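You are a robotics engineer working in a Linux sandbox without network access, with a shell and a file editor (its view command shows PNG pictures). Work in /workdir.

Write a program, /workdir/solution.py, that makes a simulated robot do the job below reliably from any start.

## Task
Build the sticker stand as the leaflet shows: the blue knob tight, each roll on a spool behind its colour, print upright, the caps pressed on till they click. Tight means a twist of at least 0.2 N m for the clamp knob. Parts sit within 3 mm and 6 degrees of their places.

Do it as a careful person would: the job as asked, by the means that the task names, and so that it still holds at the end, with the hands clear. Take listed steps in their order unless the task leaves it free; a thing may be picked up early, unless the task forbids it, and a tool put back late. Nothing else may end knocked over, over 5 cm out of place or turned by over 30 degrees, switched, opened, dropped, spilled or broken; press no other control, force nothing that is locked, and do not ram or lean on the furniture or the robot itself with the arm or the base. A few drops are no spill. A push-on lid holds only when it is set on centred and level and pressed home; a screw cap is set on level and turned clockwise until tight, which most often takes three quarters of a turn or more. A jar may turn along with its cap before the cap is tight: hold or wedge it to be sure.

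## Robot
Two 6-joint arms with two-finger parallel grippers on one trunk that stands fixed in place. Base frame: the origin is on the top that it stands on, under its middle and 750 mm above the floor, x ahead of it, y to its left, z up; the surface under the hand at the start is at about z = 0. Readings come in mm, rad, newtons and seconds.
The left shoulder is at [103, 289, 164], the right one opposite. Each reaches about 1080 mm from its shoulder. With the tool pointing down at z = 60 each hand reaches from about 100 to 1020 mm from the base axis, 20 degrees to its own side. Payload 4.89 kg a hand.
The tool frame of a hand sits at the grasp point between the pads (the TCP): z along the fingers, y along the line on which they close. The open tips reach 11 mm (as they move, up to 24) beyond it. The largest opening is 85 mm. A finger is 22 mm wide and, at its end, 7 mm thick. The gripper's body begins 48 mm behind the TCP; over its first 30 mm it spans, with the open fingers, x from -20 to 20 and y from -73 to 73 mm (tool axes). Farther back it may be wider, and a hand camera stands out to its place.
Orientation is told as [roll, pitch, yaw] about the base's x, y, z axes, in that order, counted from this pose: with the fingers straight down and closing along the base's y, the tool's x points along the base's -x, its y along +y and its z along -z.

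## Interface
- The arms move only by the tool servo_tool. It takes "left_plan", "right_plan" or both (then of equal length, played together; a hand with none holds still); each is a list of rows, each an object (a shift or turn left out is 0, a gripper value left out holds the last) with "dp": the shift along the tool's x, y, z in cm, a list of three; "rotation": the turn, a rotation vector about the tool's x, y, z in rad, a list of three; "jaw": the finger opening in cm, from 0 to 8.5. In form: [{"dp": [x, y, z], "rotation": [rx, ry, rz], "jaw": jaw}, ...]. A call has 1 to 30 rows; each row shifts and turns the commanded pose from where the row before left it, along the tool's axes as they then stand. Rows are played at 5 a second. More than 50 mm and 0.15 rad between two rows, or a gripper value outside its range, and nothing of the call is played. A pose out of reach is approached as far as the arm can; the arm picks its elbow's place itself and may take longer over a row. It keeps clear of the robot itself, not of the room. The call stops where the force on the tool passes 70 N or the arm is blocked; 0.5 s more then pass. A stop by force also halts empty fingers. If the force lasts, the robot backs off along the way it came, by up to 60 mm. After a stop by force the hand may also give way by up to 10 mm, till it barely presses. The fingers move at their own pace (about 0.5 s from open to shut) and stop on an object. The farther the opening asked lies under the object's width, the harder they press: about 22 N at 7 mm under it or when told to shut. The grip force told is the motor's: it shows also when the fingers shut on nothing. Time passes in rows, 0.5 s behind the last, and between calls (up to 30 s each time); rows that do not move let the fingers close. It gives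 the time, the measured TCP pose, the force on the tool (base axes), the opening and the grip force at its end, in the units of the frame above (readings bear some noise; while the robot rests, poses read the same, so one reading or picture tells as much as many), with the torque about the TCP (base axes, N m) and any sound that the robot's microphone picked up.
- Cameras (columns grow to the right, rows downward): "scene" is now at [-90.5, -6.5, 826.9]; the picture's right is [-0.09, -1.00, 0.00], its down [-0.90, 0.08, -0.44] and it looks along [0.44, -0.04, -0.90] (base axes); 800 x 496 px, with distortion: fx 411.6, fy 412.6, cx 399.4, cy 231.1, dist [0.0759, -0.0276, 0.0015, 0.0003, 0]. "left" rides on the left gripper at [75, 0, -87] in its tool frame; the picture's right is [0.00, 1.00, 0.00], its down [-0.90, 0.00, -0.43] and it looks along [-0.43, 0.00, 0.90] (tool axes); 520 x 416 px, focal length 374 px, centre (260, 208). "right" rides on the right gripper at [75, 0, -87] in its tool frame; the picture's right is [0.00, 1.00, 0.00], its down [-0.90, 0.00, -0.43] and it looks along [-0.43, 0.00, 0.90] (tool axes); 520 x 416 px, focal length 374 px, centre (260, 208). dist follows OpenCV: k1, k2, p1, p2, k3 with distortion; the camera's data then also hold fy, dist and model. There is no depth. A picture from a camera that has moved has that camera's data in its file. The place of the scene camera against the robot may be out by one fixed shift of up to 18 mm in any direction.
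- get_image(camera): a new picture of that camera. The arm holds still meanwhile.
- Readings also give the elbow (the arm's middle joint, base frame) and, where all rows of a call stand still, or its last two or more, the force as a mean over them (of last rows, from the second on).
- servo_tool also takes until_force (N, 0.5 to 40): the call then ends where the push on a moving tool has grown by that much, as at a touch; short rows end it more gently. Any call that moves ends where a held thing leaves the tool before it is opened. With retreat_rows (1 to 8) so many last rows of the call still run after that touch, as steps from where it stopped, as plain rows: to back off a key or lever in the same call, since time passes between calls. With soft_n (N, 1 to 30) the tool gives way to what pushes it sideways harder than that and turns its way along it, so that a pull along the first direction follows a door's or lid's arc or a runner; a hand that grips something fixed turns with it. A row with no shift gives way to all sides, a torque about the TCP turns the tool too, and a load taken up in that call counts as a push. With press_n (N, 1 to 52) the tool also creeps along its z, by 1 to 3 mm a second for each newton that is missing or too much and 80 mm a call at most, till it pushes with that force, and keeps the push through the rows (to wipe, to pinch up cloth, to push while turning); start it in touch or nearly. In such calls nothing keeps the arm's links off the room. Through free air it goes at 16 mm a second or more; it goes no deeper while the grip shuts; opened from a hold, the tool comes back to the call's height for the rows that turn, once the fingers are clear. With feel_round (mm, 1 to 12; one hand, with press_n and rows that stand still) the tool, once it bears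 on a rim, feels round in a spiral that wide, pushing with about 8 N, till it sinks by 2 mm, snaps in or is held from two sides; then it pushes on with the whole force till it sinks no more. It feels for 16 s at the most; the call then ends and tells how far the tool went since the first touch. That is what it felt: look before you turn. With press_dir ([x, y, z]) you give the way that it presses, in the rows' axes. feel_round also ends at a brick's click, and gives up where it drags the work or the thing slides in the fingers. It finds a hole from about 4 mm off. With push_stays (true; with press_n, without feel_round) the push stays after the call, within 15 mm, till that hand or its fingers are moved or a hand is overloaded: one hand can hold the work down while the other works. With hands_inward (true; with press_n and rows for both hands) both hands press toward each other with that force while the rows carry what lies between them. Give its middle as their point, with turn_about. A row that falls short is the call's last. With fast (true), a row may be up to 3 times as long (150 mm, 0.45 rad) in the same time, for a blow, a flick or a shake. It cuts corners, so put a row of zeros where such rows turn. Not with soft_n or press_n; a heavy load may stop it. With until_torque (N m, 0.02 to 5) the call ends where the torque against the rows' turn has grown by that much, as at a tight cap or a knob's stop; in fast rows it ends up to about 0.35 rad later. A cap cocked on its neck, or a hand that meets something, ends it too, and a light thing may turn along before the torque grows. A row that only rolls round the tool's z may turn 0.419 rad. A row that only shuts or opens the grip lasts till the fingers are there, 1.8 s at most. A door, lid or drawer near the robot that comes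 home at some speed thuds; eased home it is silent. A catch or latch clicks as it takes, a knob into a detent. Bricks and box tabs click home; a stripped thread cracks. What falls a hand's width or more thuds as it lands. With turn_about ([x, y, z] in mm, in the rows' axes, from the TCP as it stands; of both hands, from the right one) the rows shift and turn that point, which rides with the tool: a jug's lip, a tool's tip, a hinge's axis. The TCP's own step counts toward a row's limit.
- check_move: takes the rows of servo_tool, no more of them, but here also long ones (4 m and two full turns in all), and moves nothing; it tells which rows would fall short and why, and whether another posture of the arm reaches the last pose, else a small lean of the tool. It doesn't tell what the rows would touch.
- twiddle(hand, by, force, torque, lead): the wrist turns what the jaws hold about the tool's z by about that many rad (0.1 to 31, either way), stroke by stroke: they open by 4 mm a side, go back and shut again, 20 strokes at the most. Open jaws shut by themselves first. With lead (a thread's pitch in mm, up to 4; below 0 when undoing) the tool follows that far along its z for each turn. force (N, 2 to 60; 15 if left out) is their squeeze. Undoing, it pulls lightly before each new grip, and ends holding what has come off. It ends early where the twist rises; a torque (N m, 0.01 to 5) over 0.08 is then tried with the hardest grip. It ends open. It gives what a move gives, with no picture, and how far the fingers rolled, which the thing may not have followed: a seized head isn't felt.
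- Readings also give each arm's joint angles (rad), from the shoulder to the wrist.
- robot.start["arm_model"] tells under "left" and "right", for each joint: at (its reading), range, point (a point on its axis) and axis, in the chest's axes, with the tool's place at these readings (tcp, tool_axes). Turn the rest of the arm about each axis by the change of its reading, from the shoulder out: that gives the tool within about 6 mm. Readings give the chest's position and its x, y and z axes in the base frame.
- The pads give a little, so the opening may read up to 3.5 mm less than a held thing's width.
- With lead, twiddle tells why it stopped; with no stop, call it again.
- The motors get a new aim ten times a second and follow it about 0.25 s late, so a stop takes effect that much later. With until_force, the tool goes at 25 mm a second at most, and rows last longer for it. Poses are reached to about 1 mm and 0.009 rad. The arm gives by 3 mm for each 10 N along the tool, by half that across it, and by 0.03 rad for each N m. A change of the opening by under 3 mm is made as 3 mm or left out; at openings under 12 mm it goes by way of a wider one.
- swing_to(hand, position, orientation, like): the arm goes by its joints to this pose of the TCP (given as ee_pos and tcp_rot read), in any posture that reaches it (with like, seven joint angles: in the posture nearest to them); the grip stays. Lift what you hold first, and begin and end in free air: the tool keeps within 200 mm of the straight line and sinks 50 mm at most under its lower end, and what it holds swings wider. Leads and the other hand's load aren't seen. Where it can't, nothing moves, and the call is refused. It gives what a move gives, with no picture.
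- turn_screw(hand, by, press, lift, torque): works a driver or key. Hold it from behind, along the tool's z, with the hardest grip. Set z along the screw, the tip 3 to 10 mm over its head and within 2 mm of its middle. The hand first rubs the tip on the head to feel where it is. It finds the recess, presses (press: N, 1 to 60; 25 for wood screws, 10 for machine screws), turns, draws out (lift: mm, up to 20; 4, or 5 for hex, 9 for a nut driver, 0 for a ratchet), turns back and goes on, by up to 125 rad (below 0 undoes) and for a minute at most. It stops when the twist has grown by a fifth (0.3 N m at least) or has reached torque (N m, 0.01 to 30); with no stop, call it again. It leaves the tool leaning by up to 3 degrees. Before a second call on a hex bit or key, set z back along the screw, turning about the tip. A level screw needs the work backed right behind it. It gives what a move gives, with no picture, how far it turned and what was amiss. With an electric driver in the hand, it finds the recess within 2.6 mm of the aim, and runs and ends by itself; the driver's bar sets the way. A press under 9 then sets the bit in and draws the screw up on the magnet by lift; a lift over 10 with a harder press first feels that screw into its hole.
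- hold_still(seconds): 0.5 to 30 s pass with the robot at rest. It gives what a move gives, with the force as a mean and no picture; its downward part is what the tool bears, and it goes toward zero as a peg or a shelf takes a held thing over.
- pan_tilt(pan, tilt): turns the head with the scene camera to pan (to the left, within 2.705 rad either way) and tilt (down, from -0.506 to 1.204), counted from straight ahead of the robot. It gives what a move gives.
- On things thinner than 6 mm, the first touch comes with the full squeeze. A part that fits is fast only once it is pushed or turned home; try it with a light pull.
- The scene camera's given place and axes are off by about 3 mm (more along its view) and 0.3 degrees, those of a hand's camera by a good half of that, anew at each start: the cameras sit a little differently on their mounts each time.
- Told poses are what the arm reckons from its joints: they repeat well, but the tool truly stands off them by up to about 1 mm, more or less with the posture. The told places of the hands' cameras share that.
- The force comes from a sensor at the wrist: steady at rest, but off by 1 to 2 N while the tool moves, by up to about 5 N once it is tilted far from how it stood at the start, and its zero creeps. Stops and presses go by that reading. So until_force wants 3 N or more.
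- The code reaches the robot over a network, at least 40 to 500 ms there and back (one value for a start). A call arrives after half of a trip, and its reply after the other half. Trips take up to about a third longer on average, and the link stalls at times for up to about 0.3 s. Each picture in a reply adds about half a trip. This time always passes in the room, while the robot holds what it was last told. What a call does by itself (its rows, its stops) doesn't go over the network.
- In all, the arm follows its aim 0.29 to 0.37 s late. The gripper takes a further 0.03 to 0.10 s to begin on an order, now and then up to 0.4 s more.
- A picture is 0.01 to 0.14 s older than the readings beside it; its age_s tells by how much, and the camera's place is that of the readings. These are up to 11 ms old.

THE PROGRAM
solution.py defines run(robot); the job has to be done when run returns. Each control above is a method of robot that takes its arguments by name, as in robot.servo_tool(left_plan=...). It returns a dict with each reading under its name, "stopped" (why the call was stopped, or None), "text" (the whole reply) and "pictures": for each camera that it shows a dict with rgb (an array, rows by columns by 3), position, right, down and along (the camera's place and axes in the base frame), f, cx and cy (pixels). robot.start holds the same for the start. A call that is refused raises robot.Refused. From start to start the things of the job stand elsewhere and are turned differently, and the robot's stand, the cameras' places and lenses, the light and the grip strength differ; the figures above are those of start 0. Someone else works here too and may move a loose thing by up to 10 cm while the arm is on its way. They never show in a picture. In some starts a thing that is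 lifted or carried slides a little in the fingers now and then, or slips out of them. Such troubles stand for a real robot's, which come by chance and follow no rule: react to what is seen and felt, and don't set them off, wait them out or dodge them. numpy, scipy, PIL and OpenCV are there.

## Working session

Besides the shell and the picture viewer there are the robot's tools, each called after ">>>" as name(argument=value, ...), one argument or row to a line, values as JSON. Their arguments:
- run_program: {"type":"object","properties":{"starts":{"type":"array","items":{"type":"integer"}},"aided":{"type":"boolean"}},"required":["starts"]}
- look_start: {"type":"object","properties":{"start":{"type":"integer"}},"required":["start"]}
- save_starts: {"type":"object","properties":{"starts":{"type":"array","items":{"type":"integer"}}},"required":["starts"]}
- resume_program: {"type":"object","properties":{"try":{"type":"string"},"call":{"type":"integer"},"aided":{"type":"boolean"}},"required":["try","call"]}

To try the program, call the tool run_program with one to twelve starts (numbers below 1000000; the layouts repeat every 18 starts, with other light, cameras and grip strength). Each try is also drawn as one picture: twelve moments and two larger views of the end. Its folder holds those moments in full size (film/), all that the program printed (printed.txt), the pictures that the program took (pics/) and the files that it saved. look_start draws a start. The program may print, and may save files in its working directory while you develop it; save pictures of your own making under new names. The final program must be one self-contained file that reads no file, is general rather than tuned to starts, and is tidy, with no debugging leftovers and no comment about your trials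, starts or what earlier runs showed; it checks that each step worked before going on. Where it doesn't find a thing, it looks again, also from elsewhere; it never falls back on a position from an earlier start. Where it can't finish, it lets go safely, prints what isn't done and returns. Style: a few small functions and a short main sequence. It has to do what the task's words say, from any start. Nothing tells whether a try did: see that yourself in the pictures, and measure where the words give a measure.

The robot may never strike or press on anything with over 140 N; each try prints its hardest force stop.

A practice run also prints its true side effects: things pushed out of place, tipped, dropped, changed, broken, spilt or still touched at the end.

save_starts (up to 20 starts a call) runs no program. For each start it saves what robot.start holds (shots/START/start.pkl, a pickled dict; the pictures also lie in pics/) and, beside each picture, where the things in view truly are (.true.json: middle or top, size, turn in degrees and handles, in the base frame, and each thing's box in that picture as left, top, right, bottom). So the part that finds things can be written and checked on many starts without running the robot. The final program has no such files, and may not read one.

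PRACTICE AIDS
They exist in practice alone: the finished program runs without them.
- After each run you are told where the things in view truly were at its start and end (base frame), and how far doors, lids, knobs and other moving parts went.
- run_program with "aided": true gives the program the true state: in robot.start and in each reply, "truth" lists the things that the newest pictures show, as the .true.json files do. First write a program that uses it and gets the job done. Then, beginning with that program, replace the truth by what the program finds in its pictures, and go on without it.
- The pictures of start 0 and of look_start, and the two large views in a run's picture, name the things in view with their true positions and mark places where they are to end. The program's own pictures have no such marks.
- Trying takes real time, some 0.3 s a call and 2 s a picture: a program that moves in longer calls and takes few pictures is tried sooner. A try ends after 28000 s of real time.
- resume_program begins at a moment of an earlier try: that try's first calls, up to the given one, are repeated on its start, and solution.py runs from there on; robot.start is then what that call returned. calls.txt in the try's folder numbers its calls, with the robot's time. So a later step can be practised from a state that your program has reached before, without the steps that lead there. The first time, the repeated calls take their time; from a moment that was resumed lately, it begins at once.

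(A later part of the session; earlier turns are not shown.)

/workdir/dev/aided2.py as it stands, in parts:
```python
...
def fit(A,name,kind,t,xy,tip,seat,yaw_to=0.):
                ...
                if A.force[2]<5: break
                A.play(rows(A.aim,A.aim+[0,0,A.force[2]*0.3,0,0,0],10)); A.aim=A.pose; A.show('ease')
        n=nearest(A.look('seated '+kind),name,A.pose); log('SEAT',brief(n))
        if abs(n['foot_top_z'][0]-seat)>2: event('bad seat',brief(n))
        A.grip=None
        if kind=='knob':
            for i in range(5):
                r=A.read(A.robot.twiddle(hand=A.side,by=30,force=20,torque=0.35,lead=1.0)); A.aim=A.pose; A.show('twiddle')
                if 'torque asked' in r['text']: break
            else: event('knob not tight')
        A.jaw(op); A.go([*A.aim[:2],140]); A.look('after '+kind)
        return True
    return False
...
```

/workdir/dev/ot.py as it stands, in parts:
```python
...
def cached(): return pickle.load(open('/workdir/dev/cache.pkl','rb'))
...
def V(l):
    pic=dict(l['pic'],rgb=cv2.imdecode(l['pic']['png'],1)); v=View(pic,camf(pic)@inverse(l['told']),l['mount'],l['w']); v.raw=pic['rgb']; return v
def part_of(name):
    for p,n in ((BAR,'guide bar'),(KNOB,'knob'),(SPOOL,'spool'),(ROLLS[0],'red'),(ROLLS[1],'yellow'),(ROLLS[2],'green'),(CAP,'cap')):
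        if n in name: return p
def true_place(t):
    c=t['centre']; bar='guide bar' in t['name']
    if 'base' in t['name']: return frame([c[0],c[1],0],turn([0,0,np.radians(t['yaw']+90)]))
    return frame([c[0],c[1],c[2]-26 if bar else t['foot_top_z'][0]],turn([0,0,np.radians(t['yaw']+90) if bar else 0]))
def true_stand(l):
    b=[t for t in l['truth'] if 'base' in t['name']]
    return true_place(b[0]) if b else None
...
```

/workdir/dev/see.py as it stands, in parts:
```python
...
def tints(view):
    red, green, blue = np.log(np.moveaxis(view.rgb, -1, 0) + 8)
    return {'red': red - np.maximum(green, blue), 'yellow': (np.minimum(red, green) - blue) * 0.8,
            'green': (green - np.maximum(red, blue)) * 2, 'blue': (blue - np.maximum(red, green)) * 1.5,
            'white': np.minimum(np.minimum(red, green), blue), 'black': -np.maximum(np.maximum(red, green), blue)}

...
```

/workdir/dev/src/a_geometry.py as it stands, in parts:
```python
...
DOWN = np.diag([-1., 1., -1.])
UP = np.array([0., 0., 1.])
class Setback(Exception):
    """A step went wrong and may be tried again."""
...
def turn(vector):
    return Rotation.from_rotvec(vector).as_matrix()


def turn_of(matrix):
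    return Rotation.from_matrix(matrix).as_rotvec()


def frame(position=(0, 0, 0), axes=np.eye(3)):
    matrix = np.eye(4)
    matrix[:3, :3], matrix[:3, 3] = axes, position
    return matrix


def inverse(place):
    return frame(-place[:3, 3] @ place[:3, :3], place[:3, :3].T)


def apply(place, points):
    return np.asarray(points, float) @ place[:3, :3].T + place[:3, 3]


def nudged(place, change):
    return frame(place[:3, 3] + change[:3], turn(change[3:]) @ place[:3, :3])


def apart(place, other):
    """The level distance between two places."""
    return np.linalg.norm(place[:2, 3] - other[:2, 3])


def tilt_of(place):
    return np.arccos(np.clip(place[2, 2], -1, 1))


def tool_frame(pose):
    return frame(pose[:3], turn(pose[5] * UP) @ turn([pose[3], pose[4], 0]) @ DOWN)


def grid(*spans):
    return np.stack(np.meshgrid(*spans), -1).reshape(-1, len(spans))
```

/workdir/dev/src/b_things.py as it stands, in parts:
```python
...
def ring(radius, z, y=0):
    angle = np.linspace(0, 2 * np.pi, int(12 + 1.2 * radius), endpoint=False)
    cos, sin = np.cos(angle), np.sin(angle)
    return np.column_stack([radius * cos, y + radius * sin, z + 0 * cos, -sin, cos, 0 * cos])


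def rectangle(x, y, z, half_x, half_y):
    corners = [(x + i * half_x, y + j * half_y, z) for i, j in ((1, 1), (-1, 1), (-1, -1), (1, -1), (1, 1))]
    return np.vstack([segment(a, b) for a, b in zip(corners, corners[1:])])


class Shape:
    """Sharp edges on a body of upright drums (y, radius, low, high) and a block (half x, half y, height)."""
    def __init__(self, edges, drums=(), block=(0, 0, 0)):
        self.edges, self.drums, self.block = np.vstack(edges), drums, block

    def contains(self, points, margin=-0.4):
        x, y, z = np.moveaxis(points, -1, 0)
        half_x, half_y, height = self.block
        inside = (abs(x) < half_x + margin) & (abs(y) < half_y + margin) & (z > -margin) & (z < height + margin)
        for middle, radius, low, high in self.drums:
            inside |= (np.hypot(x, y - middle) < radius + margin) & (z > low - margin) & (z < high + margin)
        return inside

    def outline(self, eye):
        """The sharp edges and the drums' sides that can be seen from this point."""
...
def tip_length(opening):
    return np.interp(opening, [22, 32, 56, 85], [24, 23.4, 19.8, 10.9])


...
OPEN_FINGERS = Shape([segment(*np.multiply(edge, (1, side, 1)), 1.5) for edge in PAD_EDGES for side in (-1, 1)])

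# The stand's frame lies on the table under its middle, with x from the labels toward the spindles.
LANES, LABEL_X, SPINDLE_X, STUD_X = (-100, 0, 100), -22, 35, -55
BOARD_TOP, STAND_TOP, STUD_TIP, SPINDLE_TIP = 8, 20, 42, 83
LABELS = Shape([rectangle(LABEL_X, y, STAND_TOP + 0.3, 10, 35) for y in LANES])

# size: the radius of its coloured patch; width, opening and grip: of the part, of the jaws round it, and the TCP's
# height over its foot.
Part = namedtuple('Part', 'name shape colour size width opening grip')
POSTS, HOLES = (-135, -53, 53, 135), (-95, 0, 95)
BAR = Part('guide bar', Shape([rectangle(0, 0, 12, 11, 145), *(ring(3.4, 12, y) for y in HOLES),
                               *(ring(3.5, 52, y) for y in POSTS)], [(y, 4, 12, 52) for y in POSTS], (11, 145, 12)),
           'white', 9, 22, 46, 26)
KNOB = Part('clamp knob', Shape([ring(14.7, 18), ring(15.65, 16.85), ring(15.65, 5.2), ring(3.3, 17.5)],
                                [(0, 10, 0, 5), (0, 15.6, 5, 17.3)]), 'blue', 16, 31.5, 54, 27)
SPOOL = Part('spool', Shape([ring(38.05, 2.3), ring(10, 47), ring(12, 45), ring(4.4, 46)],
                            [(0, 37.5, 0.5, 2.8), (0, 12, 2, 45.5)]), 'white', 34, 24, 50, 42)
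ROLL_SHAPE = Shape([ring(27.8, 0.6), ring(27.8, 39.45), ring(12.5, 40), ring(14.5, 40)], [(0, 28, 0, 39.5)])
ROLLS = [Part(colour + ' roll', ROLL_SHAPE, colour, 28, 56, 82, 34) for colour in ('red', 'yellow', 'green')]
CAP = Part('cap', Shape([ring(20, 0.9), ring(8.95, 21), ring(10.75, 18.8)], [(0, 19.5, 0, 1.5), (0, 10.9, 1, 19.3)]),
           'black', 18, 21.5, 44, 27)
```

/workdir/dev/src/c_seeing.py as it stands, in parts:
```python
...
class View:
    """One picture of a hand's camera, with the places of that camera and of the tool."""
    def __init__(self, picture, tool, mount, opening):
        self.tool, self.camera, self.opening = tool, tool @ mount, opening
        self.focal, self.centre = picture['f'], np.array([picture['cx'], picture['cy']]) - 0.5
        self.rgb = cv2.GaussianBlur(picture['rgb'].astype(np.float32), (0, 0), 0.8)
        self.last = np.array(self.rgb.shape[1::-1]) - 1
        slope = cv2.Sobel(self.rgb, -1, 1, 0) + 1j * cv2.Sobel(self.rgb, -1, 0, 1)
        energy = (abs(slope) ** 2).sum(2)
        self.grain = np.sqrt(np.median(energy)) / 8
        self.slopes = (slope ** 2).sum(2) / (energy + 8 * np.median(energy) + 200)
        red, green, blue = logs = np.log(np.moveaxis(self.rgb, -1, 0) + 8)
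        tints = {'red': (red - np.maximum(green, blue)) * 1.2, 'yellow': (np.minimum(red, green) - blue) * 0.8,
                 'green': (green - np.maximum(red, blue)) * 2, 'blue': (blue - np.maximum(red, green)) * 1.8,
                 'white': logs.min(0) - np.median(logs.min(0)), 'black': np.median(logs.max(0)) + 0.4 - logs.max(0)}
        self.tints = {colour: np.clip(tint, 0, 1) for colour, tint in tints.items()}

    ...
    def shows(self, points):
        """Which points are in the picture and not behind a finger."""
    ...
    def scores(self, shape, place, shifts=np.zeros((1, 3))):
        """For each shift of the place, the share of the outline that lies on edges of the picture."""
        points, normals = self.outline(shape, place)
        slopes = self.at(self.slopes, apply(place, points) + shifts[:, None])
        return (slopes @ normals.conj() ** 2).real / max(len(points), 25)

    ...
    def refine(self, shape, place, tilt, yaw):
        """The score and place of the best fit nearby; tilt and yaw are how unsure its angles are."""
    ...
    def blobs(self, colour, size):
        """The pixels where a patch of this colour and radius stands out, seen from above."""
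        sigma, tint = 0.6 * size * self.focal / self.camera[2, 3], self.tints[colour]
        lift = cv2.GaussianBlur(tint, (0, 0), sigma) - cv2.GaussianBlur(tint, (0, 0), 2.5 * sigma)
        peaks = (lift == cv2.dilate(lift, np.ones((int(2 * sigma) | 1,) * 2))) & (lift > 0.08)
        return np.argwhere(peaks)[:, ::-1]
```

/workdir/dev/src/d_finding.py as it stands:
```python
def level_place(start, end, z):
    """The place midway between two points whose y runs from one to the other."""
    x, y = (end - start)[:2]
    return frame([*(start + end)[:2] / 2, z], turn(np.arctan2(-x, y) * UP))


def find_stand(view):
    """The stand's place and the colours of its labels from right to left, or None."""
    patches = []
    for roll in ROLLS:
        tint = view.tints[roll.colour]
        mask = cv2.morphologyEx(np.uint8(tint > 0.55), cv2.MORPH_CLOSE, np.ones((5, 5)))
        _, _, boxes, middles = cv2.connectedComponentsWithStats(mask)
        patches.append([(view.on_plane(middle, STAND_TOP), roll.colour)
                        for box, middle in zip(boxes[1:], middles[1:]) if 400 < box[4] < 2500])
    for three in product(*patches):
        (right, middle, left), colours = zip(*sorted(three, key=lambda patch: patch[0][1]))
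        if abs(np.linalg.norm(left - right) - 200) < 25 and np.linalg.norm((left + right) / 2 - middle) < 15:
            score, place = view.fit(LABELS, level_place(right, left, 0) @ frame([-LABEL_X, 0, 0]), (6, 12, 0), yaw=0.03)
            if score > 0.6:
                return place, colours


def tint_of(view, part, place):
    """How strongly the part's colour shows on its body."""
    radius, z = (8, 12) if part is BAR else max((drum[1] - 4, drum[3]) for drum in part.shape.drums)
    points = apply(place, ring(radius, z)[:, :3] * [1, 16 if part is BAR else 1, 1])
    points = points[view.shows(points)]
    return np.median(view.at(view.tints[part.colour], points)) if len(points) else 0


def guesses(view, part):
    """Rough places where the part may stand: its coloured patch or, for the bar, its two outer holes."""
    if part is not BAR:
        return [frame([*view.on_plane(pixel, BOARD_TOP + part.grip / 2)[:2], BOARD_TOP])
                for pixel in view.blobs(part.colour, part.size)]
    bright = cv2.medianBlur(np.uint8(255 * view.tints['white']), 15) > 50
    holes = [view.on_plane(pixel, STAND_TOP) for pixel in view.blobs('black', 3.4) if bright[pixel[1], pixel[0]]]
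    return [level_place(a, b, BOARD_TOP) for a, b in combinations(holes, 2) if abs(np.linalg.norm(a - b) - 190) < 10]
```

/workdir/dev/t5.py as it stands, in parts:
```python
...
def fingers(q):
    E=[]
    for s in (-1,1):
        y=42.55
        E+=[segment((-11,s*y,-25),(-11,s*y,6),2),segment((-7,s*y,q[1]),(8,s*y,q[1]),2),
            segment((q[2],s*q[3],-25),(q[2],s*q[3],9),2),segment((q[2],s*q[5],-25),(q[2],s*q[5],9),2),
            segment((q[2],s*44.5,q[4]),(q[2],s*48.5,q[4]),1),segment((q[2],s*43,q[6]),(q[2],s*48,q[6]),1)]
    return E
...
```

```bash
cd /workdir/dev/src && python3 - <<'E'
import re
s=open('a_geometry.py').read()
s=s.replace('''def tool_frame(pose):''','''def upright(place):
    """The place with its tilt taken out."""
    return frame(place[:3, 3], turn(np.arctan2(place[1, 0] - place[0, 1], place[0, 0] + place[1, 1]) * UP))


def raised(place, height):
    return frame(height * UP) @ place


def tool_frame(pose):''')
open('a_geometry.py','w').write(s)

s=open('b_things.py').read()
s=s.replace('''        self.edges, self.drums, self.block = np.vstack(edges), drums, block
''','''        self.edges, self.drums, self.block = np.vstack(edges), drums, block
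        points = grid(np.r_[-40:41:4], np.r_[-144:145:4], np.r_[2:53:4])
        self.body = points[self.contains(points, 1.5)]
''')
i=s.index("# The stand's frame lies")
s=s[:i]+'''# The stand's frame lies on the table under its middle, with x from the labels toward the spindles.
LANES, HOLES, POSTS = (-100, 0, 100), (-95, 0, 95), (-135, -53, 53, 135)
LABEL_X, SPINDLE_X, STUD_X = -22, 35, -55
BOARD_TOP, STAND_TOP, STUD_TIP, SPINDLE_TIP = 8, 20, 42, 83
LABELS = Shape([rectangle(LABEL_X, y, STAND_TOP + 0.3, 10, 35) for y in LANES])
PLATE = grid(np.r_[-80:81:8], np.r_[-160:161:8], [STAND_TOP])
PINS = np.vstack([grid([SPINDLE_X], LANES, np.r_[SPINDLE_TIP:20:-6]), grid([STUD_X], HOLES, np.r_[STUD_TIP:20:-6])])
RAIL = grid([105, 115], np.r_[-440:441:8], np.r_[14:39:8])
LEAFLET = grid([128], np.r_[-210:211:10], np.r_[0:266:10]) @ [[1, 0, 0], [0, 1, 0], [0.73, 0, 1]]

# size: the radius of its coloured patch; width: between the jaws; opening: of the jaws as they come;
# grip: the height of the TCP over its foot; yaw: of the hand as it sets the part on.
Part = namedtuple('Part', 'name shape colour size width opening grip yaw')
BAR_SHAPE = Shape([rectangle(0, 0, 12, 11, 145), *(ring(3.4, 12, y) for y in HOLES), *(ring(3.5, 52, y) for y in POSTS)],
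                  [(y, 4, 12, 52) for y in POSTS], (11, 145, 12))
KNOB_SHAPE = Shape([ring(14.7, 18), ring(15.65, 16.85), ring(15.65, 5.2), ring(3.3, 17.5)],
                   [(0, 10, 0, 5), (0, 15.6, 5, 17.3)])
SPOOL_SHAPE = Shape([ring(38.05, 2.3), ring(10, 47), ring(12, 45), ring(4.4, 46)],
                    [(0, 37.5, 0.5, 2.8), (0, 12, 2, 45.5)])
ROLL_SHAPE = Shape([ring(27.8, 0.6), ring(27.8, 39.45), ring(12.5, 40), ring(14.5, 40)], [(0, 28, 0, 39.5)])
CAP_SHAPE = Shape([ring(20, 0.9), ring(8.95, 21), ring(10.75, 18.8)], [(0, 19.5, 0, 1.5), (0, 10.9, 1, 19.3)])
BAR = Part('guide bar', BAR_SHAPE, 'white', 9, 22, 46, 27, np.pi / 2)
KNOB = Part('clamp knob', KNOB_SHAPE, 'blue', 16, 31.5, 54, 28, np.pi / 2)
SPOOL = Part('spool', SPOOL_SHAPE, 'white', 34, 24, 50, 42, 0)
ROLLS = [Part(colour + ' roll', ROLL_SHAPE, colour, 28, 56, 82, 34, 0) for colour in ('red', 'yellow', 'green')]
CAP = Part('cap', CAP_SHAPE, 'black', 18, 21.5, 44, 27, 0)

# seat: where the part's foot ends, in the stand's frame; tip: the top of the pin that it goes on;
# lowered: the height down to which its foot goes without a twist or a push.
Step = namedtuple('Step', 'part seat tip lowered')
Thing = namedtuple('Thing', 'part place')


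'''
open('b_things.py','w').write(s)

s=open('c_seeing.py').read()
s=s.replace("(green - np.maximum(red, blue)) * 2,","(green - np.maximum(red, blue)) * 2.5,")
s=s.replace("max(len(points), 25)","max(len(points), 50)")
s=s.replace('''        lift = cv2.GaussianBlur(tint, (0, 0), sigma) - cv2.GaussianBlur(tint, (0, 0), 2.5 * sigma)
        peaks = (lift == cv2.dilate(lift, np.ones((int(2 * sigma) | 1,) * 2))) & (lift > 0.08)
''','''        patch = cv2.GaussianBlur(tint, (0, 0), sigma)
        lift = patch - cv2.GaussianBlur(tint, (0, 0), 2.5 * sigma)
        peaks = (lift == cv2.dilate(lift, np.ones((int(2 * sigma) | 1,) * 2))) & (lift > 0.06) & (patch > 0.25)
''')
open('c_seeing.py','w').write(s)

s=open('d_finding.py').read()
s=s.replace('''        tint = view.tints[roll.colour]
        mask = cv2.morphologyEx(np.uint8(tint > 0.55), cv2.MORPH_CLOSE, np.ones((5, 5)))
''','''        mask = cv2.morphologyEx(np.uint8(view.tints[roll.colour] > 0.45), cv2.MORPH_CLOSE, np.ones((5, 5)))
''').replace("STAND_TOP), roll.colour)","STAND_TOP), roll)").replace("colours = zip","rolls = zip").replace("return place, colours","return upright(place), rolls").replace("the colours of its labels from right to left","the rolls that its labels ask for, from right to left")
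s+='''def follow(view, part, places, reach):
    """The part's place if it is seen near one of these places, or None."""
    yaw = 0.03 if part is BAR else 0.002
    score, place = max((view.fit(part.shape, place, reach, 0.08, yaw) for place in places), key=lambda fit: fit[0])
    if tilt_of(place) < 0.03:
        score, place = view.refine(part.shape, upright(place), 1e-6, yaw)
    if score > (0.55 if part is BAR else 0.47) and tint_of(view, part, place) > 0.42:
        return place


def find(view, part):
    """The places of all such parts in a picture from above."""
    places = []
    for guess in guesses(view, part):
        place = follow(view, part, [guess], (3, 3, 6) if part is BAR else (14, 14, 0))
        if place is not None and all(apart(place, other) > 20 for other in places):
            places.append(place)
    return places


'''
open('d_finding.py','w').write(s)
E
cat > e_arm.py <<'E'
# ---------------------------------------------------------------- moving

def rows(start, goal, step, swing=0.13):
    """Rows for servo_tool along the straight line between two poses."""
    change = goal - start
    count = int(np.ceil(max(np.linalg.norm(change[:3]) / step, np.linalg.norm(change[3:]) / swing, 1)))
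    tools = [tool_frame(pose) for pose in np.linspace(start, goal, count + 1)]
    moves = [inverse(before) @ after for before, after in zip(tools, tools[1:])]
    return [{'dp': (move[:3, 3] / 10).tolist(), 'rotation': turn_of(move[:3, :3]).tolist()} for move in moves]


def camera_frame(picture):
    axes = np.transpose([picture['right'], picture['down'], picture['along']])
    return frame(picture['position'], Rotation.from_matrix(axes).as_matrix())


class Arm:
    """One arm: pose is where it is read to be, aim where it was sent, held the Thing in its jaws, in tool axes."""

    def __init__(self, robot, side):
        self.robot, self.side, self.sign = robot, side, 1 if side == 'left' else -1
        self.held, self.heard = None, ''
        self.read(robot.start)
        self.aim = self.pose
        self.told_mount = self.mount = inverse(tool_frame(self.pose)) @ camera_frame(robot.start['pictures'][side])

    def pose_of(self, tool):
        """The pose of a tool frame, with its yaw within the wrist's range."""
        axes, middle = frame(axes=tool[:3, :3] @ DOWN), -0.75 * self.sign
        level = upright(axes)
        yaw = (np.arctan2(level[1, 0], level[0, 0]) - middle + np.pi) % (2 * np.pi) - np.pi + middle
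        return np.array([*tool[:3, 3], *turn_of((inverse(level) @ axes)[:3, :3])[:2], yaw])

    def read(self, reply):
        axes = Rotation.from_euler('xyz', reply[self.side + '_tcp_rot']).as_matrix() @ DOWN
        self.pose = self.pose_of(frame(reply[self.side + '_ee_pos'], axes))
        self.push, self.width = reply[self.side + '_ft_force'][2], reply[self.side + '_width']
        self.heard += str(reply.get('heard'))
        return reply

    def near(self, goal):
        return np.linalg.norm((self.pose - goal)[:3]) < 3 and np.linalg.norm((self.pose - goal)[3:]) < 0.03

    def play(self, plan, **options):
        """Plays the rows and tells whether they were stopped."""
        for first in range(0, len(plan), 30):
            reply = self.read(self.robot.servo_tool(**{self.side + '_plan': plan[first:first + 30]}, **options))
            if self.held and ('left the tool' in reply['text'] or self.width < self.held.part.width - 5):
                self.held, self.aim = None, self.pose
                raise Setback('it slipped out of the fingers')
            if reply['stopped'] or 'out of reach' in reply['text']:
                break
        return bool(reply['stopped'])

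    def go(self, goal, step=40):
        for _ in range(3):
            stopped = self.play(rows(self.aim, goal, step))
            if self.near(goal) and not stopped:
                self.aim = goal + 0.3 * (self.pose - goal)
                return
            self.aim = self.pose
            if stopped:
                break
        raise Setback('the arm did not get to its aim')

    def probe(self, goal, step=5):
        """Goes gently toward the goal and tells whether it touched something on the way."""
        start, way = self.aim, goal - self.aim
        touched = self.play(rows(start, goal, step), until_force=6)
        self.aim = start + way * (way[:3] @ (self.pose - start)[:3] / (way[:3] @ way[:3]) if touched else 1)
        if not self.near(self.aim):
            self.aim = self.pose
        return touched

    def press(self, force, **options):
        """Pushes along the fingers, then takes the push off."""
        self.play([{}] * 10, press_n=force, **options)
        for _ in range(4):
            if self.push > 5:
                self.play([{'dp': [0, 0, -0.03 * self.push]}])
        self.aim = self.pose

    def jaw(self, opening):
        if opening:
            self.held = None
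        self.play([{'jaw': opening / 10}])

    def reaches(self, *goals):
        plan = [row for start, goal in zip([self.aim, *goals], goals) for row in rows(start, goal, 150, 0.7)]
        return 'every row' in self.robot.check_move(**{self.side + '_plan': plan})['text']

    def backed_off(self, pose):
        """The pose back along the fingers at which they are clear over everything on the table."""
        along = tool_frame(pose)[:3, 2]
        return pose - np.r_[along, 0, 0, 0] * np.clip((pose[2] - 135) / along[2], 0, 130)

    def look(self):
        picture = self.robot.get_image(camera=self.side)['pictures'][self.side]
        return View(picture, camera_frame(picture) @ inverse(self.told_mount), self.mount, self.width)

    def calibrate(self):
        """Finds how the camera sits on the hand from where it sees the wide open fingers."""
        view = self.look()
        view.opening = np.inf
        score, tool = view.fit(OPEN_FINGERS, view.tool, (6, 5, 8))
        if score > 0.5:
            self.mount = inverse(tool) @ view.camera

    def go_aside(self, parked):
        """Goes to its own side: high and out of the other arm's way, or low and ready for work."""
        self.go(np.array([370, self.sign * 170, 350, 0, 0, 0]))
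        if parked:
            self.go(np.array([270, self.sign * 115, 670, 0, 0, 0]))


def room_for(tool, opening, obstacles):
    """About how far the hand, with its camera and wrist, stays from these points."""
    x, y, z = apply(inverse(tool), obstacles).T
    behind = tip_length(opening) - z
    half_y = np.interp(behind, [0, 37, 60], [opening / 2 + 7, opening / 2 + 18, 73])
    front, back = np.interp(-z, [40, 60], [11, 100]), np.interp(-z, [40, 48, 78, 130], [11, 20, 38, 60])
    return np.max([x - front, -x - back, abs(y) - half_y, -behind], 0).min()


E
cat > f_job.py <<'E'
# ---------------------------------------------------------------- the job

LOOKOUTS = [(270, 0), (270, 270), (270, -270), (170, 150), (170, -150), (340, 380), (340, -380), (170, 380), (170, -380)]


class Bench:
    """The two arms, the one at work, and what is known of the stand and of the loose and fitted parts."""

    def __init__(self, robot):
        self.robot, self.arms, self.arm = robot, [Arm(robot, 'left'), Arm(robot, 'right')], None
        self.stand = self.rolls = None
        self.loose, self.fitted = [], []

    def change_arms(self):
        """Parks the arm at work and brings in the other."""
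        self.arms[0].go_aside(parked=True)
        self.arms.reverse()
        self.arm = self.arms[0]
        self.arm.go_aside(parked=False)
        self.arm.jaw(85)
        if self.go_over(*LOOKOUTS[0]):
            self.arm.calibrate()

    def go_over(self, x, y):
        """Brings the camera over this spot, looking straight down; tells whether the arm can."""
        for yaw in np.array([0, 0.8, -0.8, 1.6, -1.6]) * self.arm.sign:
            pose = np.array([x + 30 * np.cos(yaw), y + 30 * np.sin(yaw), 280, 0, 0.445, yaw])
            if self.arm.reaches(pose):
                self.arm.go(pose)
                return True
        return False

    def survey(self, x, y):
        """Looks down on this spot, notes the stand and the loose parts, and returns the picture."""
        if not self.go_over(x, y):
            return None, []
        view = self.arm.look()
        self.stand, self.rolls = find_stand(view) or (self.stand, self.rolls)
        seen = [Thing(part, place) for part in (BAR, KNOB, SPOOL, *ROLLS, CAP) for place in find(view, part)]
        seen = [thing for thing in seen if self.is_loose(thing)]
        unseen = [thing for thing in self.loose if not view.shows(apply(thing.place, thing.part.shape.body)).all()
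                  and all(apart(thing.place, other.place) > 20 for other in seen)]
        self.loose = seen + unseen
        return view, seen

    def is_loose(self, thing):
        """Tells a loose part from a fitted one and from the drawings on the leaflet."""
        if self.stand is None:
            return False
        x, y, _ = apply(inverse(self.stand), thing.place[:3, 3])
        return (x < 110 or abs(y) > 230) and all(apart(thing.place, self.seat(step)) > 25 for step in self.fitted)

    def seat(self, step):
        return self.stand @ frame(step.seat)

    def obstacles(self):
        things = self.loose + [Thing(step.part, self.seat(step)) for step in self.fitted]
        return np.vstack([apply(self.stand, np.vstack([PLATE, PINS, RAIL, LEAFLET])),
                          *(apply(place, part.shape.body) for part, place in things)])

    def find_stand(self):
        for spot in LOOKOUTS:
            self.stand, before = None, self.stand
            self.survey(*spot)
            if self.stand is not None:
                return
            self.stand = before
        raise Setback('the stand is not to be seen')

    def look_at_stand(self):
        """A picture from close by, with the stand measured anew in it."""
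        view = self.arm.look()
        score, stand = view.fit(LABELS, self.stand, (8, 8, 3), yaw=0.02)
        if score < 0.45:
            raise Setback('the stand is not where it was')
        self.stand = upright(stand)
        return view

    def locate(self, step):
        """The place of a loose part for this step, just seen: the one nearest to its seat."""
        def nearest_first(things):
            return sorted((thing for thing in things if thing.part is step.part),
                          key=lambda thing: apart(thing.place, self.seat(step)))

        known = [np.clip(thing.place[:2, 3], (200, -330), (340, 330)) for thing in nearest_first(self.loose)]
        for spot in known + LOOKOUTS:
            view, seen = self.survey(*spot)
            for thing in nearest_first(seen):
                self.loose = [other for other in self.loose if other is not thing]
                return thing.place
        raise Setback('it is not to be seen')

    def plan_grip(self, part, place):
        """The part's place, turned about its bore to suit the best grip, and the tool's frame in that place."""
        obstacles = self.obstacles()
        obstacles = obstacles[obstacles[:, 2] > place[2, 3] + 2]
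        choices = []
        for spin in np.linspace(0, 2 * np.pi, 2 if part is BAR else 16, endpoint=False):
            turned = place @ frame(axes=turn(spin * UP))
            grip = tool_frame([0, 0, part.grip, 0, 0, part.yaw])
            pose, room = self.arm.pose_of(turned @ grip), room_for(turned @ grip, part.opening, obstacles)
            if room > 1:
                choices.append((abs(pose[5] - part.yaw) - 0.4 * min(room, 12), pose, turned, grip))
        for _, pose, turned, grip in sorted(choices, key=lambda choice: choice[0]):
            if self.arm.reaches(self.arm.backed_off(pose), pose):
                return turned, grip
        raise Setback('there is no way to grip it')

    def see(self, view, part, places, reach):
        place = follow(view, part, places, reach)
        if place is None:
            raise Setback('it is not where it should be')
        return place

    def pick(self, part, place):
        arm = self.arm
        place, grip = self.plan_grip(part, place)
        arm.go(arm.backed_off(arm.pose_of(place @ grip)))
        arm.jaw(part.opening)
        place = self.see(arm.look(), part, [place], (8, 8, 12))
        arm.go(arm.backed_off(arm.pose_of(place @ grip)))
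        if arm.probe(arm.pose_of(place @ grip), step=10):
            raise Setback('the fingers met something')
        place = self.see(arm.look(), part, [place], (3, 3, 3))
        arm.jaw(0)
        if abs(arm.width - part.width) > 3.5:
            raise Setback('the fingers missed it')
        held = inverse(tool_frame(arm.pose)) @ place
        held[1, 3] = 0
        arm.held = Thing(part, held)

    def pose_for(self, place):
        """The pose that brings the held part to this place."""
        return self.arm.pose_of(place @ inverse(self.arm.held.place))

    def carry(self, place):
        """Lifts the held part just over what is in its way and brings it to this place."""
        arm, (part, held) = self.arm, self.arm.held
        start, goal, obstacles = arm.aim, self.pose_for(place), self.obstacles()
        foot = (tool_frame(start) @ held)[2, 3]
        height = max(foot + 15, place[2, 3])
        for pose in np.linspace(start, goal, 30):
            beneath = part.shape.contains(apply(inverse(upright(tool_frame(pose) @ held)), obstacles) * [1, 1, 0], 24)
            height = max(height, obstacles[beneath, 2].max(initial=0) + 12)
        arm.go(start + [0, 0, height - foot, 0, 0, 0], 25)
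        arm.go(goal + [0, 0, height - place[2, 3], 0, 0, 0], 25)
        arm.go(goal, 15)

    def lower(self, step):
        """Lowers the held part on its pin, feeling for the pin if need be; tells whether it went down."""
        arm, seat = self.arm, self.seat(step)
        goal = self.pose_for(raised(seat, -3))
        lowered = goal[2] + 3 + step.lowered - step.seat[2]
        for turn_number in range(5):
            if arm.pose[2] < lowered:
                break
            if turn_number == 2:
                arm.press(12, feel_round=3)
            else:
                arm.probe(np.r_[arm.aim[:2], goal[2], arm.aim[3:]], step=4)
        return arm.pose[2] < lowered

    def set_on(self, step):
        """Lines the held part up over its pin, both seen in one picture, and lowers it."""
        arm, part = self.arm, step.part
        over = step.tip + 6 - step.seat[2]
        self.carry(raised(self.seat(step), over))
        for _ in range(3):
            view = self.look_at_stand()
            leans = [view.tool @ frame(axes=turn([0, lean, 0])) @ arm.held.place for lean in (0, -0.15, 0.15)]
            arm.held = Thing(part, inverse(view.tool) @ self.see(view, part, leans, (5, 5, 6)))
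            arm.go(self.pose_for(raised(self.seat(step), over - 3)))
            if self.lower(step):
                return
            arm.go(self.pose_for(raised(self.seat(step), over)), 15)
        raise Setback('it does not go on')

    def tighten(self):
        arm = self.arm
        arm.held = None
        for _ in range(6):
            reply = arm.read(self.robot.twiddle(hand=arm.side, by=30, force=20, torque=0.35, lead=1.0))
            arm.aim = arm.pose
            if 'torque asked' in reply['text']:
                return
        raise Setback('it does not get tight')

    def click(self):
        for force in (45, 52):
            self.arm.press(force)
            if 'snap' in self.arm.heard:
                return
        raise Setback('it does not click')

    def check(self, step):
        """Makes sure by a look that the part sits on its seat."""
        self.arm.go(np.r_[self.arm.aim[:2], 145, 0, 0, step.part.yaw])
        view = self.look_at_stand()
        place = self.see(view, step.part, [self.seat(step)], (3, 3, 8))
        if abs(place - self.seat(step))[:3, 3].max() > 2.5 or tilt_of(place) > 0.06:
            raise Setback('it does not sit right')

    def let_go(self, opening):
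        self.arm.jaw(opening)
        self.arm.go(self.arm.backed_off(self.arm.aim))
        self.arm.jaw(85)

    def fit(self, step):
        place = self.locate(step)
        if place[1, 3] * self.arm.sign > 150:
            self.change_arms()
            self.loose.append(Thing(step.part, place))
            place = self.locate(step)
        self.arm.heard = ''
        self.pick(step.part, place)
        self.set_on(step)
        if step.part is KNOB:
            self.tighten()
        if step.part is CAP:
            self.click()
        self.let_go(step.part.opening)
        self.check(step)
        self.fitted.append(step)


def leaflet_steps(rolls):
    return [Step(BAR, (STUD_X, 0, 20), STUD_TIP, 21.5), Step(KNOB, (STUD_X, 0, 32), STUD_TIP, 39.5),
            *(Step(SPOOL, (SPINDLE_X, y, 23), SPINDLE_TIP, 24.5) for y in LANES),
            *(Step(roll, (SPINDLE_X, y, 27), SPINDLE_TIP, 29) for roll, y in zip(rolls[::-1], LANES[::-1])),
            *(Step(CAP, (SPINDLE_X, y, 71), SPINDLE_TIP, 80) for y in LANES[::-1])]


def run(robot):
    bench = Bench(robot)
    bench.change_arms()
    bench.find_stand()
    for spot in LOOKOUTS[1:3]:
        bench.survey(*spot)
    for step in leaflet_steps(bench.rolls):
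        for _ in range(6):
            try:
                bench.fit(step)
                break
            except Setback as trouble:
                print(f'{step.part.name}: {trouble}')
                if bench.arm.held:
                    return
                bench.loose.append(Thing(step.part, frame([*bench.arm.pose[:2], BOARD_TOP])))
                bench.let_go(step.part.opening)
        else:
            print('Not done:', step.part.name)
            return
    print('The sticker stand is built.')
E
cat > z_hook.py <<'E'


# ================= dev hook
import pickle as _pk, time as _time
np.set_printoptions(precision=2,suppress=True,linewidth=200)
_TXT=open('log.txt','w'); _LOG=[]
def _log(*a): print(*a,file=_TXT,flush=True)
def _pl(p): return None if p is None else f'{p[:3,3]} tilt {np.degrees(tilt_of(p)):.1f} yaw {np.degrees(np.arctan2(p[1,0],p[0,0])):.1f}'
_read=Arm.read
def _r(s,reply):
    _read(s,reply); s.reply=reply; return reply
Arm.read=_r
def _wrap(cls,name,after):
    f=getattr(cls,name) if cls else globals()[name]
    def g(*a,**k):
        out='RAISED'
        try: out=f(*a,**k); return out
        finally: after(out,*a,**k)
    setattr(cls,name,g) if cls else globals().__setitem__(name,g)
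def _show(what):
    def after(out,s,*a,**k):
        r=s.reply
        extra=' | '.join(l for l in r['text'].split('\n') if not l.startswith(('clock','left_','right_','chest','head pan','right joints','left joints')))[:230]
        _log(f"[{r['clock']}]",s.side[0],what,*a,*k.items(),'=',out,'->',s.pose,'f',r[s.side+'_ft_force'],'w',s.width,extra)
    return after
for _n in ('go','probe','press','jaw'): _wrap(Arm,_n,_show(_n))
_wrap(Arm,'reaches',lambda out,s,*g: out is True or _log('  unreachable',g[-1]))
_wrap(Arm,'calibrate',lambda out,s: _log('  mount',(inverse(s.told_mount)@s.mount)[:3,3]))
_look=Arm.look
def _lk(s):
    get=s.robot.get_image; keep={}
    class R:
        def get_image(self,**k): keep['r']=get(**k); return keep['r']
    rob=s.robot; s.robot=R()
    try: v=_look(s)
    finally: s.robot=rob
    pic=dict(keep['r']['pictures'][s.side]); pic['png']=cv2.imencode('.png',pic.pop('rgb'))[1]
    import sys; tag=' '.join(sys._getframe(i).f_code.co_name for i in (1,2))
    _LOG.append(dict(tag=tag,side=s.side,pic=pic,truth=keep['r'].get('truth'),pose=s.pose.copy(),w=s.width,told=s.told_mount,mount=s.mount,i=len(_LOG)))
    _log('look',len(_LOG)-1,tag); return v
Arm.look=_lk
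_follow=follow
def follow(view,part,places,reach):
    p=_follow(view,part,places,reach)
    import sys
    if sys._getframe(1).f_code.co_name not in('find','<listcomp>','<genexpr>'):
        q=p if p is not None else view.fit(part.shape,places[0],reach,0.08)[1]
        _log('  follow',part.name,'OK' if p is not None else 'LOST',_pl(q),'d',(q-places[0])[:3,3],f'score {view.scores(part.shape,q)[0]:.2f} tint {tint_of(view,part,q):.2f}')
    return p
_wrap(Bench,'survey',lambda out,s,*a,**k: _log('  survey',a,'stand',_pl(s.stand),[(t.part.name,t.place[:3,3].round().tolist(),round(float(np.degrees(tilt_of(t.place))))) for t in s.loose]))
_wrap(Bench,'look_at_stand',lambda out,s: _log('  stand',_pl(s.stand),'RAISED' if isinstance(out,str) else f'score {out.scores(LABELS,s.stand)[0]:.2f}'))
_wrap(Bench,'fit',lambda out,s,step: _log('== FIT',step.part.name,step.seat,out))
_wrap(Bench,'tighten',lambda out,s: _show('twiddle')(out,s.arm))
_print=print
def print(*a,**k):
    _print(*a,**k)
    if 'file' not in k: _log('PRINT',*a)
_run=run
def run(robot):
    try: (globals().get('_test') or _run)(robot)
    finally: _pk.dump(_LOG,open('log.pkl','wb'))
E
cat > ../build.sh <<'E'
#!/bin/bash
# build.sh [dev|final] [extra test file]
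cd /workdir
if [ "$1" = final ]; then cat dev/src/[a-y]_*.py > solution.py; else cat dev/src/[a-z]_*.py $2 > solution.py; fi
python3 -c "import ast;ast.parse(open('solution.py').read())" && wc -l solution.py
E
chmod +x ../build.sh; ../build.sh dev; cd .. ; cat > t10.py <<'E'
from ot import *
C=[l for l in cached() if l['tag'].split()[0] in('survey','top','refind')]
stands={l['run']:true_stand(l) for l in C if l['tag']=='survey' and true_stand(l) is not None}
T=collections.defaultdict(list);F=collections.defaultdict(list);M=collections.defaultdict(list)
t0=time.time(); E=[]
for l in C:
    v=V(l); S=stands[l['run']]
    r=find_stand(v); vis=len(v.outline(LABELS,S)[0])/len(LABELS.edges)
    if r: E.append([*(r[0]-S)[:3,3],np.degrees(r[0][1,0]-S[1,0])]); assert [q.colour for q in r[1]]==['green','yellow','red']
    elif vis>0.9: print('stand missed',l['run'],l['i'],vis)
    for part in (BAR,KNOB,SPOOL,*ROLLS,CAP):
        tr=[t for t in l['truth'] if part_of(t['name']) is part]
        hit=set()
        for p in find(v,part):
            if p[0,3]>S[0,3]+110 and abs(p[1,3]-S[1,3])<230: continue
            d=[np.hypot(*(np.array(t['centre'][:2])-p[:2,3])) for t in tr]
            if d and min(d)<25 and tr[np.argmin(d)]['foot_top_z'][0]>15: continue
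            n=len(v.outline(part.shape,p)[0])
            row=(round(float(v.scores(part.shape,p)[0]),2),round(float(tint_of(v,part,p)),2),n,l['run'][-2:],l['i'],p[:3,3].round().tolist(),round(np.degrees(tilt_of(p))))
            if d and min(d)<6: T[part.name].append(row); hit.add(np.argmin(d))
            else: F[part.name].append(row)
        for j,t in enumerate(tr):
            if j not in hit and t['foot_top_z'][0]<15:
                M[part.name].append((len(v.outline(part.shape,true_place(t))[0]),l['run'][-2:],l['i']))
print(len(C),time.time()-t0,'stand',len(E),np.mean(E,0),np.std(E,0),np.abs(E).max(0))
for n in T:
    print(n,'true',len(T[n]),'lowest',[r[:5] for r in sorted(T[n])[:3]],'min tint',sorted(r[1] for r in T[n])[:3],'tilts',sorted(r[-1] for r in T[n])[-6:],'z',np.percentile([r[5][2] for r in T[n]],[0,10,90,100]))
    print('   false',len(F[n]),'highest',sorted(F[n])[-4:])
    print('   missed',sorted(M[n])[-4:])
E
python3 t10.py
```

```text
778 solution.py
155 263.9873037338257 stand 40 [-0.27 -0.08  0.53  0.04] [0.66 0.85 0.83 0.1 ] [1.64 1.86 3.27 0.29]
guide bar true 19 lowest [(0.68, 0.89, 338, '23', 0), (0.7, 0.59, 344, 't1', 5), (0.74, 0.57, 344, '12', 5)] min tint [0.56, 0.57, 0.57] tilts [0, 0, 0, 0, 0, 2] z [ 0.   3.8 10.  11. ]
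   false 0 highest []
   missed [(154, '21', 4), (182, '22', 4), (201, '23', 4), (342, '23', 5)]
yellow roll true 40 lowest [(0.88, 0.92, 91, '23', 0), (0.89, 1.0, 98, '12', 40), (0.9, 1.0, 83, '22', 43)] min tint [0.84, 0.85, 0.87] tilts [2, 2, 2, 2, 3, 6] z [ 7.  8. 11. 11.]
   false 0 highest []
   missed [(11, '27', 5), (11, 't1', 5), (13, '12', 5), (14, '25', 5)]
cap true 180 lowest [(0.59, 1.0, 90, '12', 64), (0.59, 1.0, 90, '22', 48), (0.6, 1.0, 90, '12', 64)] min tint [0.51, 0.61, 0.62] tilts [2, 3, 3, 4, 4, 4] z [ 3.  6. 11. 14.]
   false 7 highest [(0.48, 0.54, 90, '25', 12, [201.0, 300.0, 7.0], 3), (0.5, 0.49, 82, '24', 12, [208.0, 292.0, 8.0], 0), (0.5, 0.55, 90, '27', 12, [202.0, 299.0, 7.0], 6), (0.51, 0.54, 90, '26', 12, [199.0, 299.0, 6.0], 4)]
   missed [(0, 't1', 33), (0, 't1', 40), (0, 't1', 40), (4, '22', 5)]
clamp knob true 21 lowest [(0.83, 0.76, 104, '12', 12), (0.83, 0.8, 91, '12', 4), (0.84, 0.73, 96, 't1', 4)] min tint [0.62, 0.69, 0.7] tilts [0, 2, 3, 6, 13, 14] z [-1.  0.  5.  8.]
   false 0 highest []
   missed [(0, '27', 0), (0, '27', 5), (0, 't1', 0), (0, 't1', 5)]
spool true 114 lowest [(0.56, 0.59, 43, '25', 0), (0.59, 0.67, 48, '23', 0), (0.67, 0.62, 35, '20', 5)] min tint [0.54, 0.55, 0.56] tilts [0, 0, 0, 0, 2, 6] z [ 3.  4.  6. 15.]
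   false 0 highest []
   missed [(47, '26', 0), (48, '24', 12), (49, '22', 15), (49, '24', 0)]
red roll true 12 lowest [(0.64, 1.0, 78, '12', 44), (0.74, 1.0, 122, '22', 47), (0.83, 1.0, 139, '21', 44)] min tint [1.0, 1.0, 1.0] tilts [0, 0, 0, 0, 0, 0] z [ 8.   8.  10.8 11. ]
   false 0 highest []
   missed [(0, 't1', 19), (0, 't1', 26), (0, 't1', 33), (0, 't1', 40)]
green roll true 30 lowest [(0.72, 1.0, 138, '21', 51), (0.72, 1.0, 140, '21', 44), (0.74, 1.0, 138, '12', 51)] min tint [0.89, 0.9, 0.9] tilts [4, 4, 4, 4, 5, 5] z [ 4.  5. 10. 11.]
   false 0 highest []
   missed [(0, 't1', 19), (0, 't1', 26), (0, 't1', 33), (0, 't1', 40)]
```

```bash
cd /workdir/dev/src && python3 - <<'E'
s=open('d_finding.py').read()
i=s.index('def tint_of'); j=s.index('def guesses')
s=s[:i]+'''def has_colour(view, part, place):
    """Whether the part's own colour, and no other, shows on its body."""
    radius, z = (8, 12) if part is BAR else max((drum[1] - 4, drum[3]) for drum in part.shape.drums)
    points = apply(place, ring(radius, z)[:, :3] * [1, 16 if part is BAR else 1, 1])
    points = points[view.shows(points)]
    tints = {colour: np.median(view.at(tint, points)) if len(points) else 0 for colour, tint in view.tints.items()}
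    return tints[part.colour] >= max(0.42, tints['red'], tints['yellow'], tints['green'], tints['blue'])


'''+s[j:]
i=s.index('def follow'); 
s=s[:i]+'''def follow(view, part, place, reach, tilts=()):
    """The part's place if it is seen near this one, or None; tilts are turns of it that are worth a try."""
    yaw = 0.03 if part is BAR else 0.002
    trials = [nudged(place, np.r_[0, 0, 0, tilt]) for tilt in (np.zeros(3), *tilts)]
    score, place = max((view.fit(part.shape, trial, reach, 0.08, yaw) for trial in trials), key=lambda fit: fit[0])
    level_score, level = view.refine(part.shape, upright(place), 1e-6, yaw)
    if tilt_of(place) < 0.03 or level_score > score - 0.04:
        score, place = level_score, level
    if score > (0.55 if part is BAR else 0.47) and has_colour(view, part, place):
        return place


def find(view, part):
    """The places of all such parts in a picture from above."""
    places = []
    for guess in guesses(view, part):
        if part is BAR:
            place = follow(view, part, guess, (5, 5, 6), np.outer([-0.12, 0.12], guess[:3, 0]))
        else:
            place = follow(view, part, guess, (14, 14, 0))
        if place is not None and all(apart(place, other) > 20 for other in places):
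            places.append(place)
    return places


'''
s=s.replace('''    return [level_place(a, b, BOARD_TOP) for a, b in combinations(holes, 2) if abs(np.linalg.norm(a - b) - 190) < 10]''',
'''    return [level_place(a, b, BOARD_TOP) for a, b in combinations(holes, 2) if abs(np.linalg.norm(a - b) - 190) < 12
            and min(np.linalg.norm((a + b) / 2 - hole) for hole in holes) < 6]''')
open('d_finding.py','w').write(s)
s=open('f_job.py').read()
s=s.replace('''    def see(self, view, part, places, reach):
        place = follow(view, part, places, reach)''','''    def see(self, view, part, place, reach, tilts=()):
        place = follow(view, part, place, reach, tilts)''')
s=s.replace("part, [place], (","part, place, (").replace("[self.seat(step)], (3","self.seat(step), (3")
s=s.replace('''            leans = [view.tool @ frame(axes=turn([0, lean, 0])) @ arm.held.place for lean in (0, -0.15, 0.15)]
            arm.held = Thing(part, inverse(view.tool) @ self.see(view, part, leans, (5, 5, 6)))
''','''            place = self.see(view, part, view.tool @ arm.held.place, (5, 5, 6), np.outer([-0.15, 0.15], view.tool[:3, 1]))
            arm.held = Thing(part, inverse(view.tool) @ place)
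''')
open('f_job.py','w').write(s)
s=open('z_hook.py').read()
s=s.replace("def follow(view,part,places,reach):\n    p=_follow(view,part,places,reach)","def follow(view,part,place,reach,tilts=()):\n    p=_follow(view,part,place,reach,tilts); places=[place]").replace(" tint {tint_of(view,part,q):.2f}"," colour {has_colour(view,part,q)}")
open('z_hook.py','w').write(s)
E
cd ..; sed -i 's/round(float(tint_of(v,part,p)),2)/1/' t10.py; python3 t10.py; ./build.sh dev
```

```text
155 309.8958930969238 stand 40 [-0.27 -0.08  0.53  0.04] [0.66 0.85 0.83 0.1 ] [1.64 1.86 3.27 0.29]
guide bar true 20 lowest [(0.62, 1, 330, '23', 5), (0.66, 1, 336, '23', 0), (0.7, 1, 344, 't1', 5)] min tint [1, 1, 1] tilts [0, 0, 0, 0, 0, 4] z [ 0.   3.9 10.  11. ]
   false 0 highest []
   missed [(152, '27', 4), (154, '21', 4), (182, '22', 4), (201, '23', 4)]
yellow roll true 40 lowest [(0.88, 1, 91, '23', 0), (0.89, 1, 98, '12', 40), (0.9, 1, 83, '22', 43)] min tint [1, 1, 1] tilts [0, 0, 0, 0, 0, 0] z [ 7.  8. 11. 11.]
   false 0 highest []
   missed [(11, '27', 5), (11, 't1', 5), (13, '12', 5), (14, '25', 5)]
cap true 180 lowest [(0.59, 1, 90, '12', 64), (0.59, 1, 90, '22', 48), (0.6, 1, 90, '12', 64)] min tint [1, 1, 1] tilts [0, 0, 0, 0, 0, 0] z [ 3.  6. 11. 14.]
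   false 3 highest [(0.47, 1, 82, '27', 12, [203.0, 300.0, 9.0], 0), (0.5, 1, 82, '24', 12, [208.0, 292.0, 8.0], 0), (0.53, 1, 82, '26', 12, [200.0, 300.0, 3.0], 0)]
   missed [(0, 't1', 33), (0, 't1', 40), (0, 't1', 40), (4, '22', 5)]
clamp knob true 21 lowest [(0.8, 1, 96, '12', 4), (0.83, 1, 104, '12', 12), (0.84, 1, 96, '23', 4)] min tint [1, 1, 1] tilts [0, 0, 0, 0, 0, 0] z [-1.  0.  5.  8.]
   false 0 highest []
   missed [(0, '27', 0), (0, '27', 5), (0, 't1', 0), (0, 't1', 5)]
spool true 115 lowest [(0.56, 1, 30, '25', 5), (0.59, 1, 48, '23', 0), (0.67, 1, 35, '20', 5)] min tint [1, 1, 1] tilts [0, 0, 0, 0, 0, 0] z [ 3.  4.  6. 15.]
   false 0 highest []
   missed [(47, '26', 0), (48, '24', 12), (49, '22', 15), (49, '24', 0)]
red roll true 12 lowest [(0.64, 1, 78, '12', 44), (0.74, 1, 122, '22', 47), (0.83, 1, 139, '21', 44)] min tint [1, 1, 1] tilts [0, 0, 0, 0, 0, 0] z [ 8.   8.  10.8 11. ]
   false 0 highest []
   missed [(0, 't1', 19), (0, 't1', 26), (0, 't1', 33), (0, 't1', 40)]
green roll true 30 lowest [(0.72, 1, 139, '12', 51), (0.72, 1, 140, '21', 44), (0.72, 1, 140, '21', 51)] min tint [1, 1, 1] tilts [0, 0, 0, 0, 0, 0] z [ 5.   5.9 10.  11. ]
   false 0 highest []
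   missed [(0, 't1', 19), (0, 't1', 26), (0, 't1', 33), (0, 't1', 40)]
785 solution.py
```

```bash
cd /workdir/dev/src && python3 - <<'E'
s=open('d_finding.py').read()
i=s.index('def find(view')
s=s[:i]+'''def find_parts(view):
    """All parts in a picture from above; of two at one spot, the better fit counts."""
    found = []
    for part in (BAR, KNOB, SPOOL, *ROLLS, CAP):
        for guess in guesses(view, part):
            reach, tilts = ((5, 5, 6), np.outer([-0.12, 0.12], guess[:3, 0])) if part is BAR else ((14, 14, 0), ())
            place = follow(view, part, guess, reach, tilts)
            if place is not None:
                found.append(Thing(part, place))
    found.sort(key=lambda thing: -view.scores(thing.part.shape, thing.place)[0])
    return [thing for rank, thing in enumerate(found) if all(apart(thing.place, other.place) > 20 for other in found[:rank])]


'''
open('d_finding.py','w').write(s)
s=open('f_job.py').read()
s=s.replace('''        seen = [Thing(part, place) for part in (BAR, KNOB, SPOOL, *ROLLS, CAP) for place in find(view, part)]
        seen = [thing for thing in seen if self.is_loose(thing)]
''','''        seen = [thing for thing in find_parts(view) if self.is_loose(thing)]
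''')
open('f_job.py','w').write(s)
s=open('z_hook.py').read()
s=s.replace("not in('find',","not in('find_parts',")
open('z_hook.py','w').write(s)
E
../build.sh dev
```

```text
784 solution.py
```

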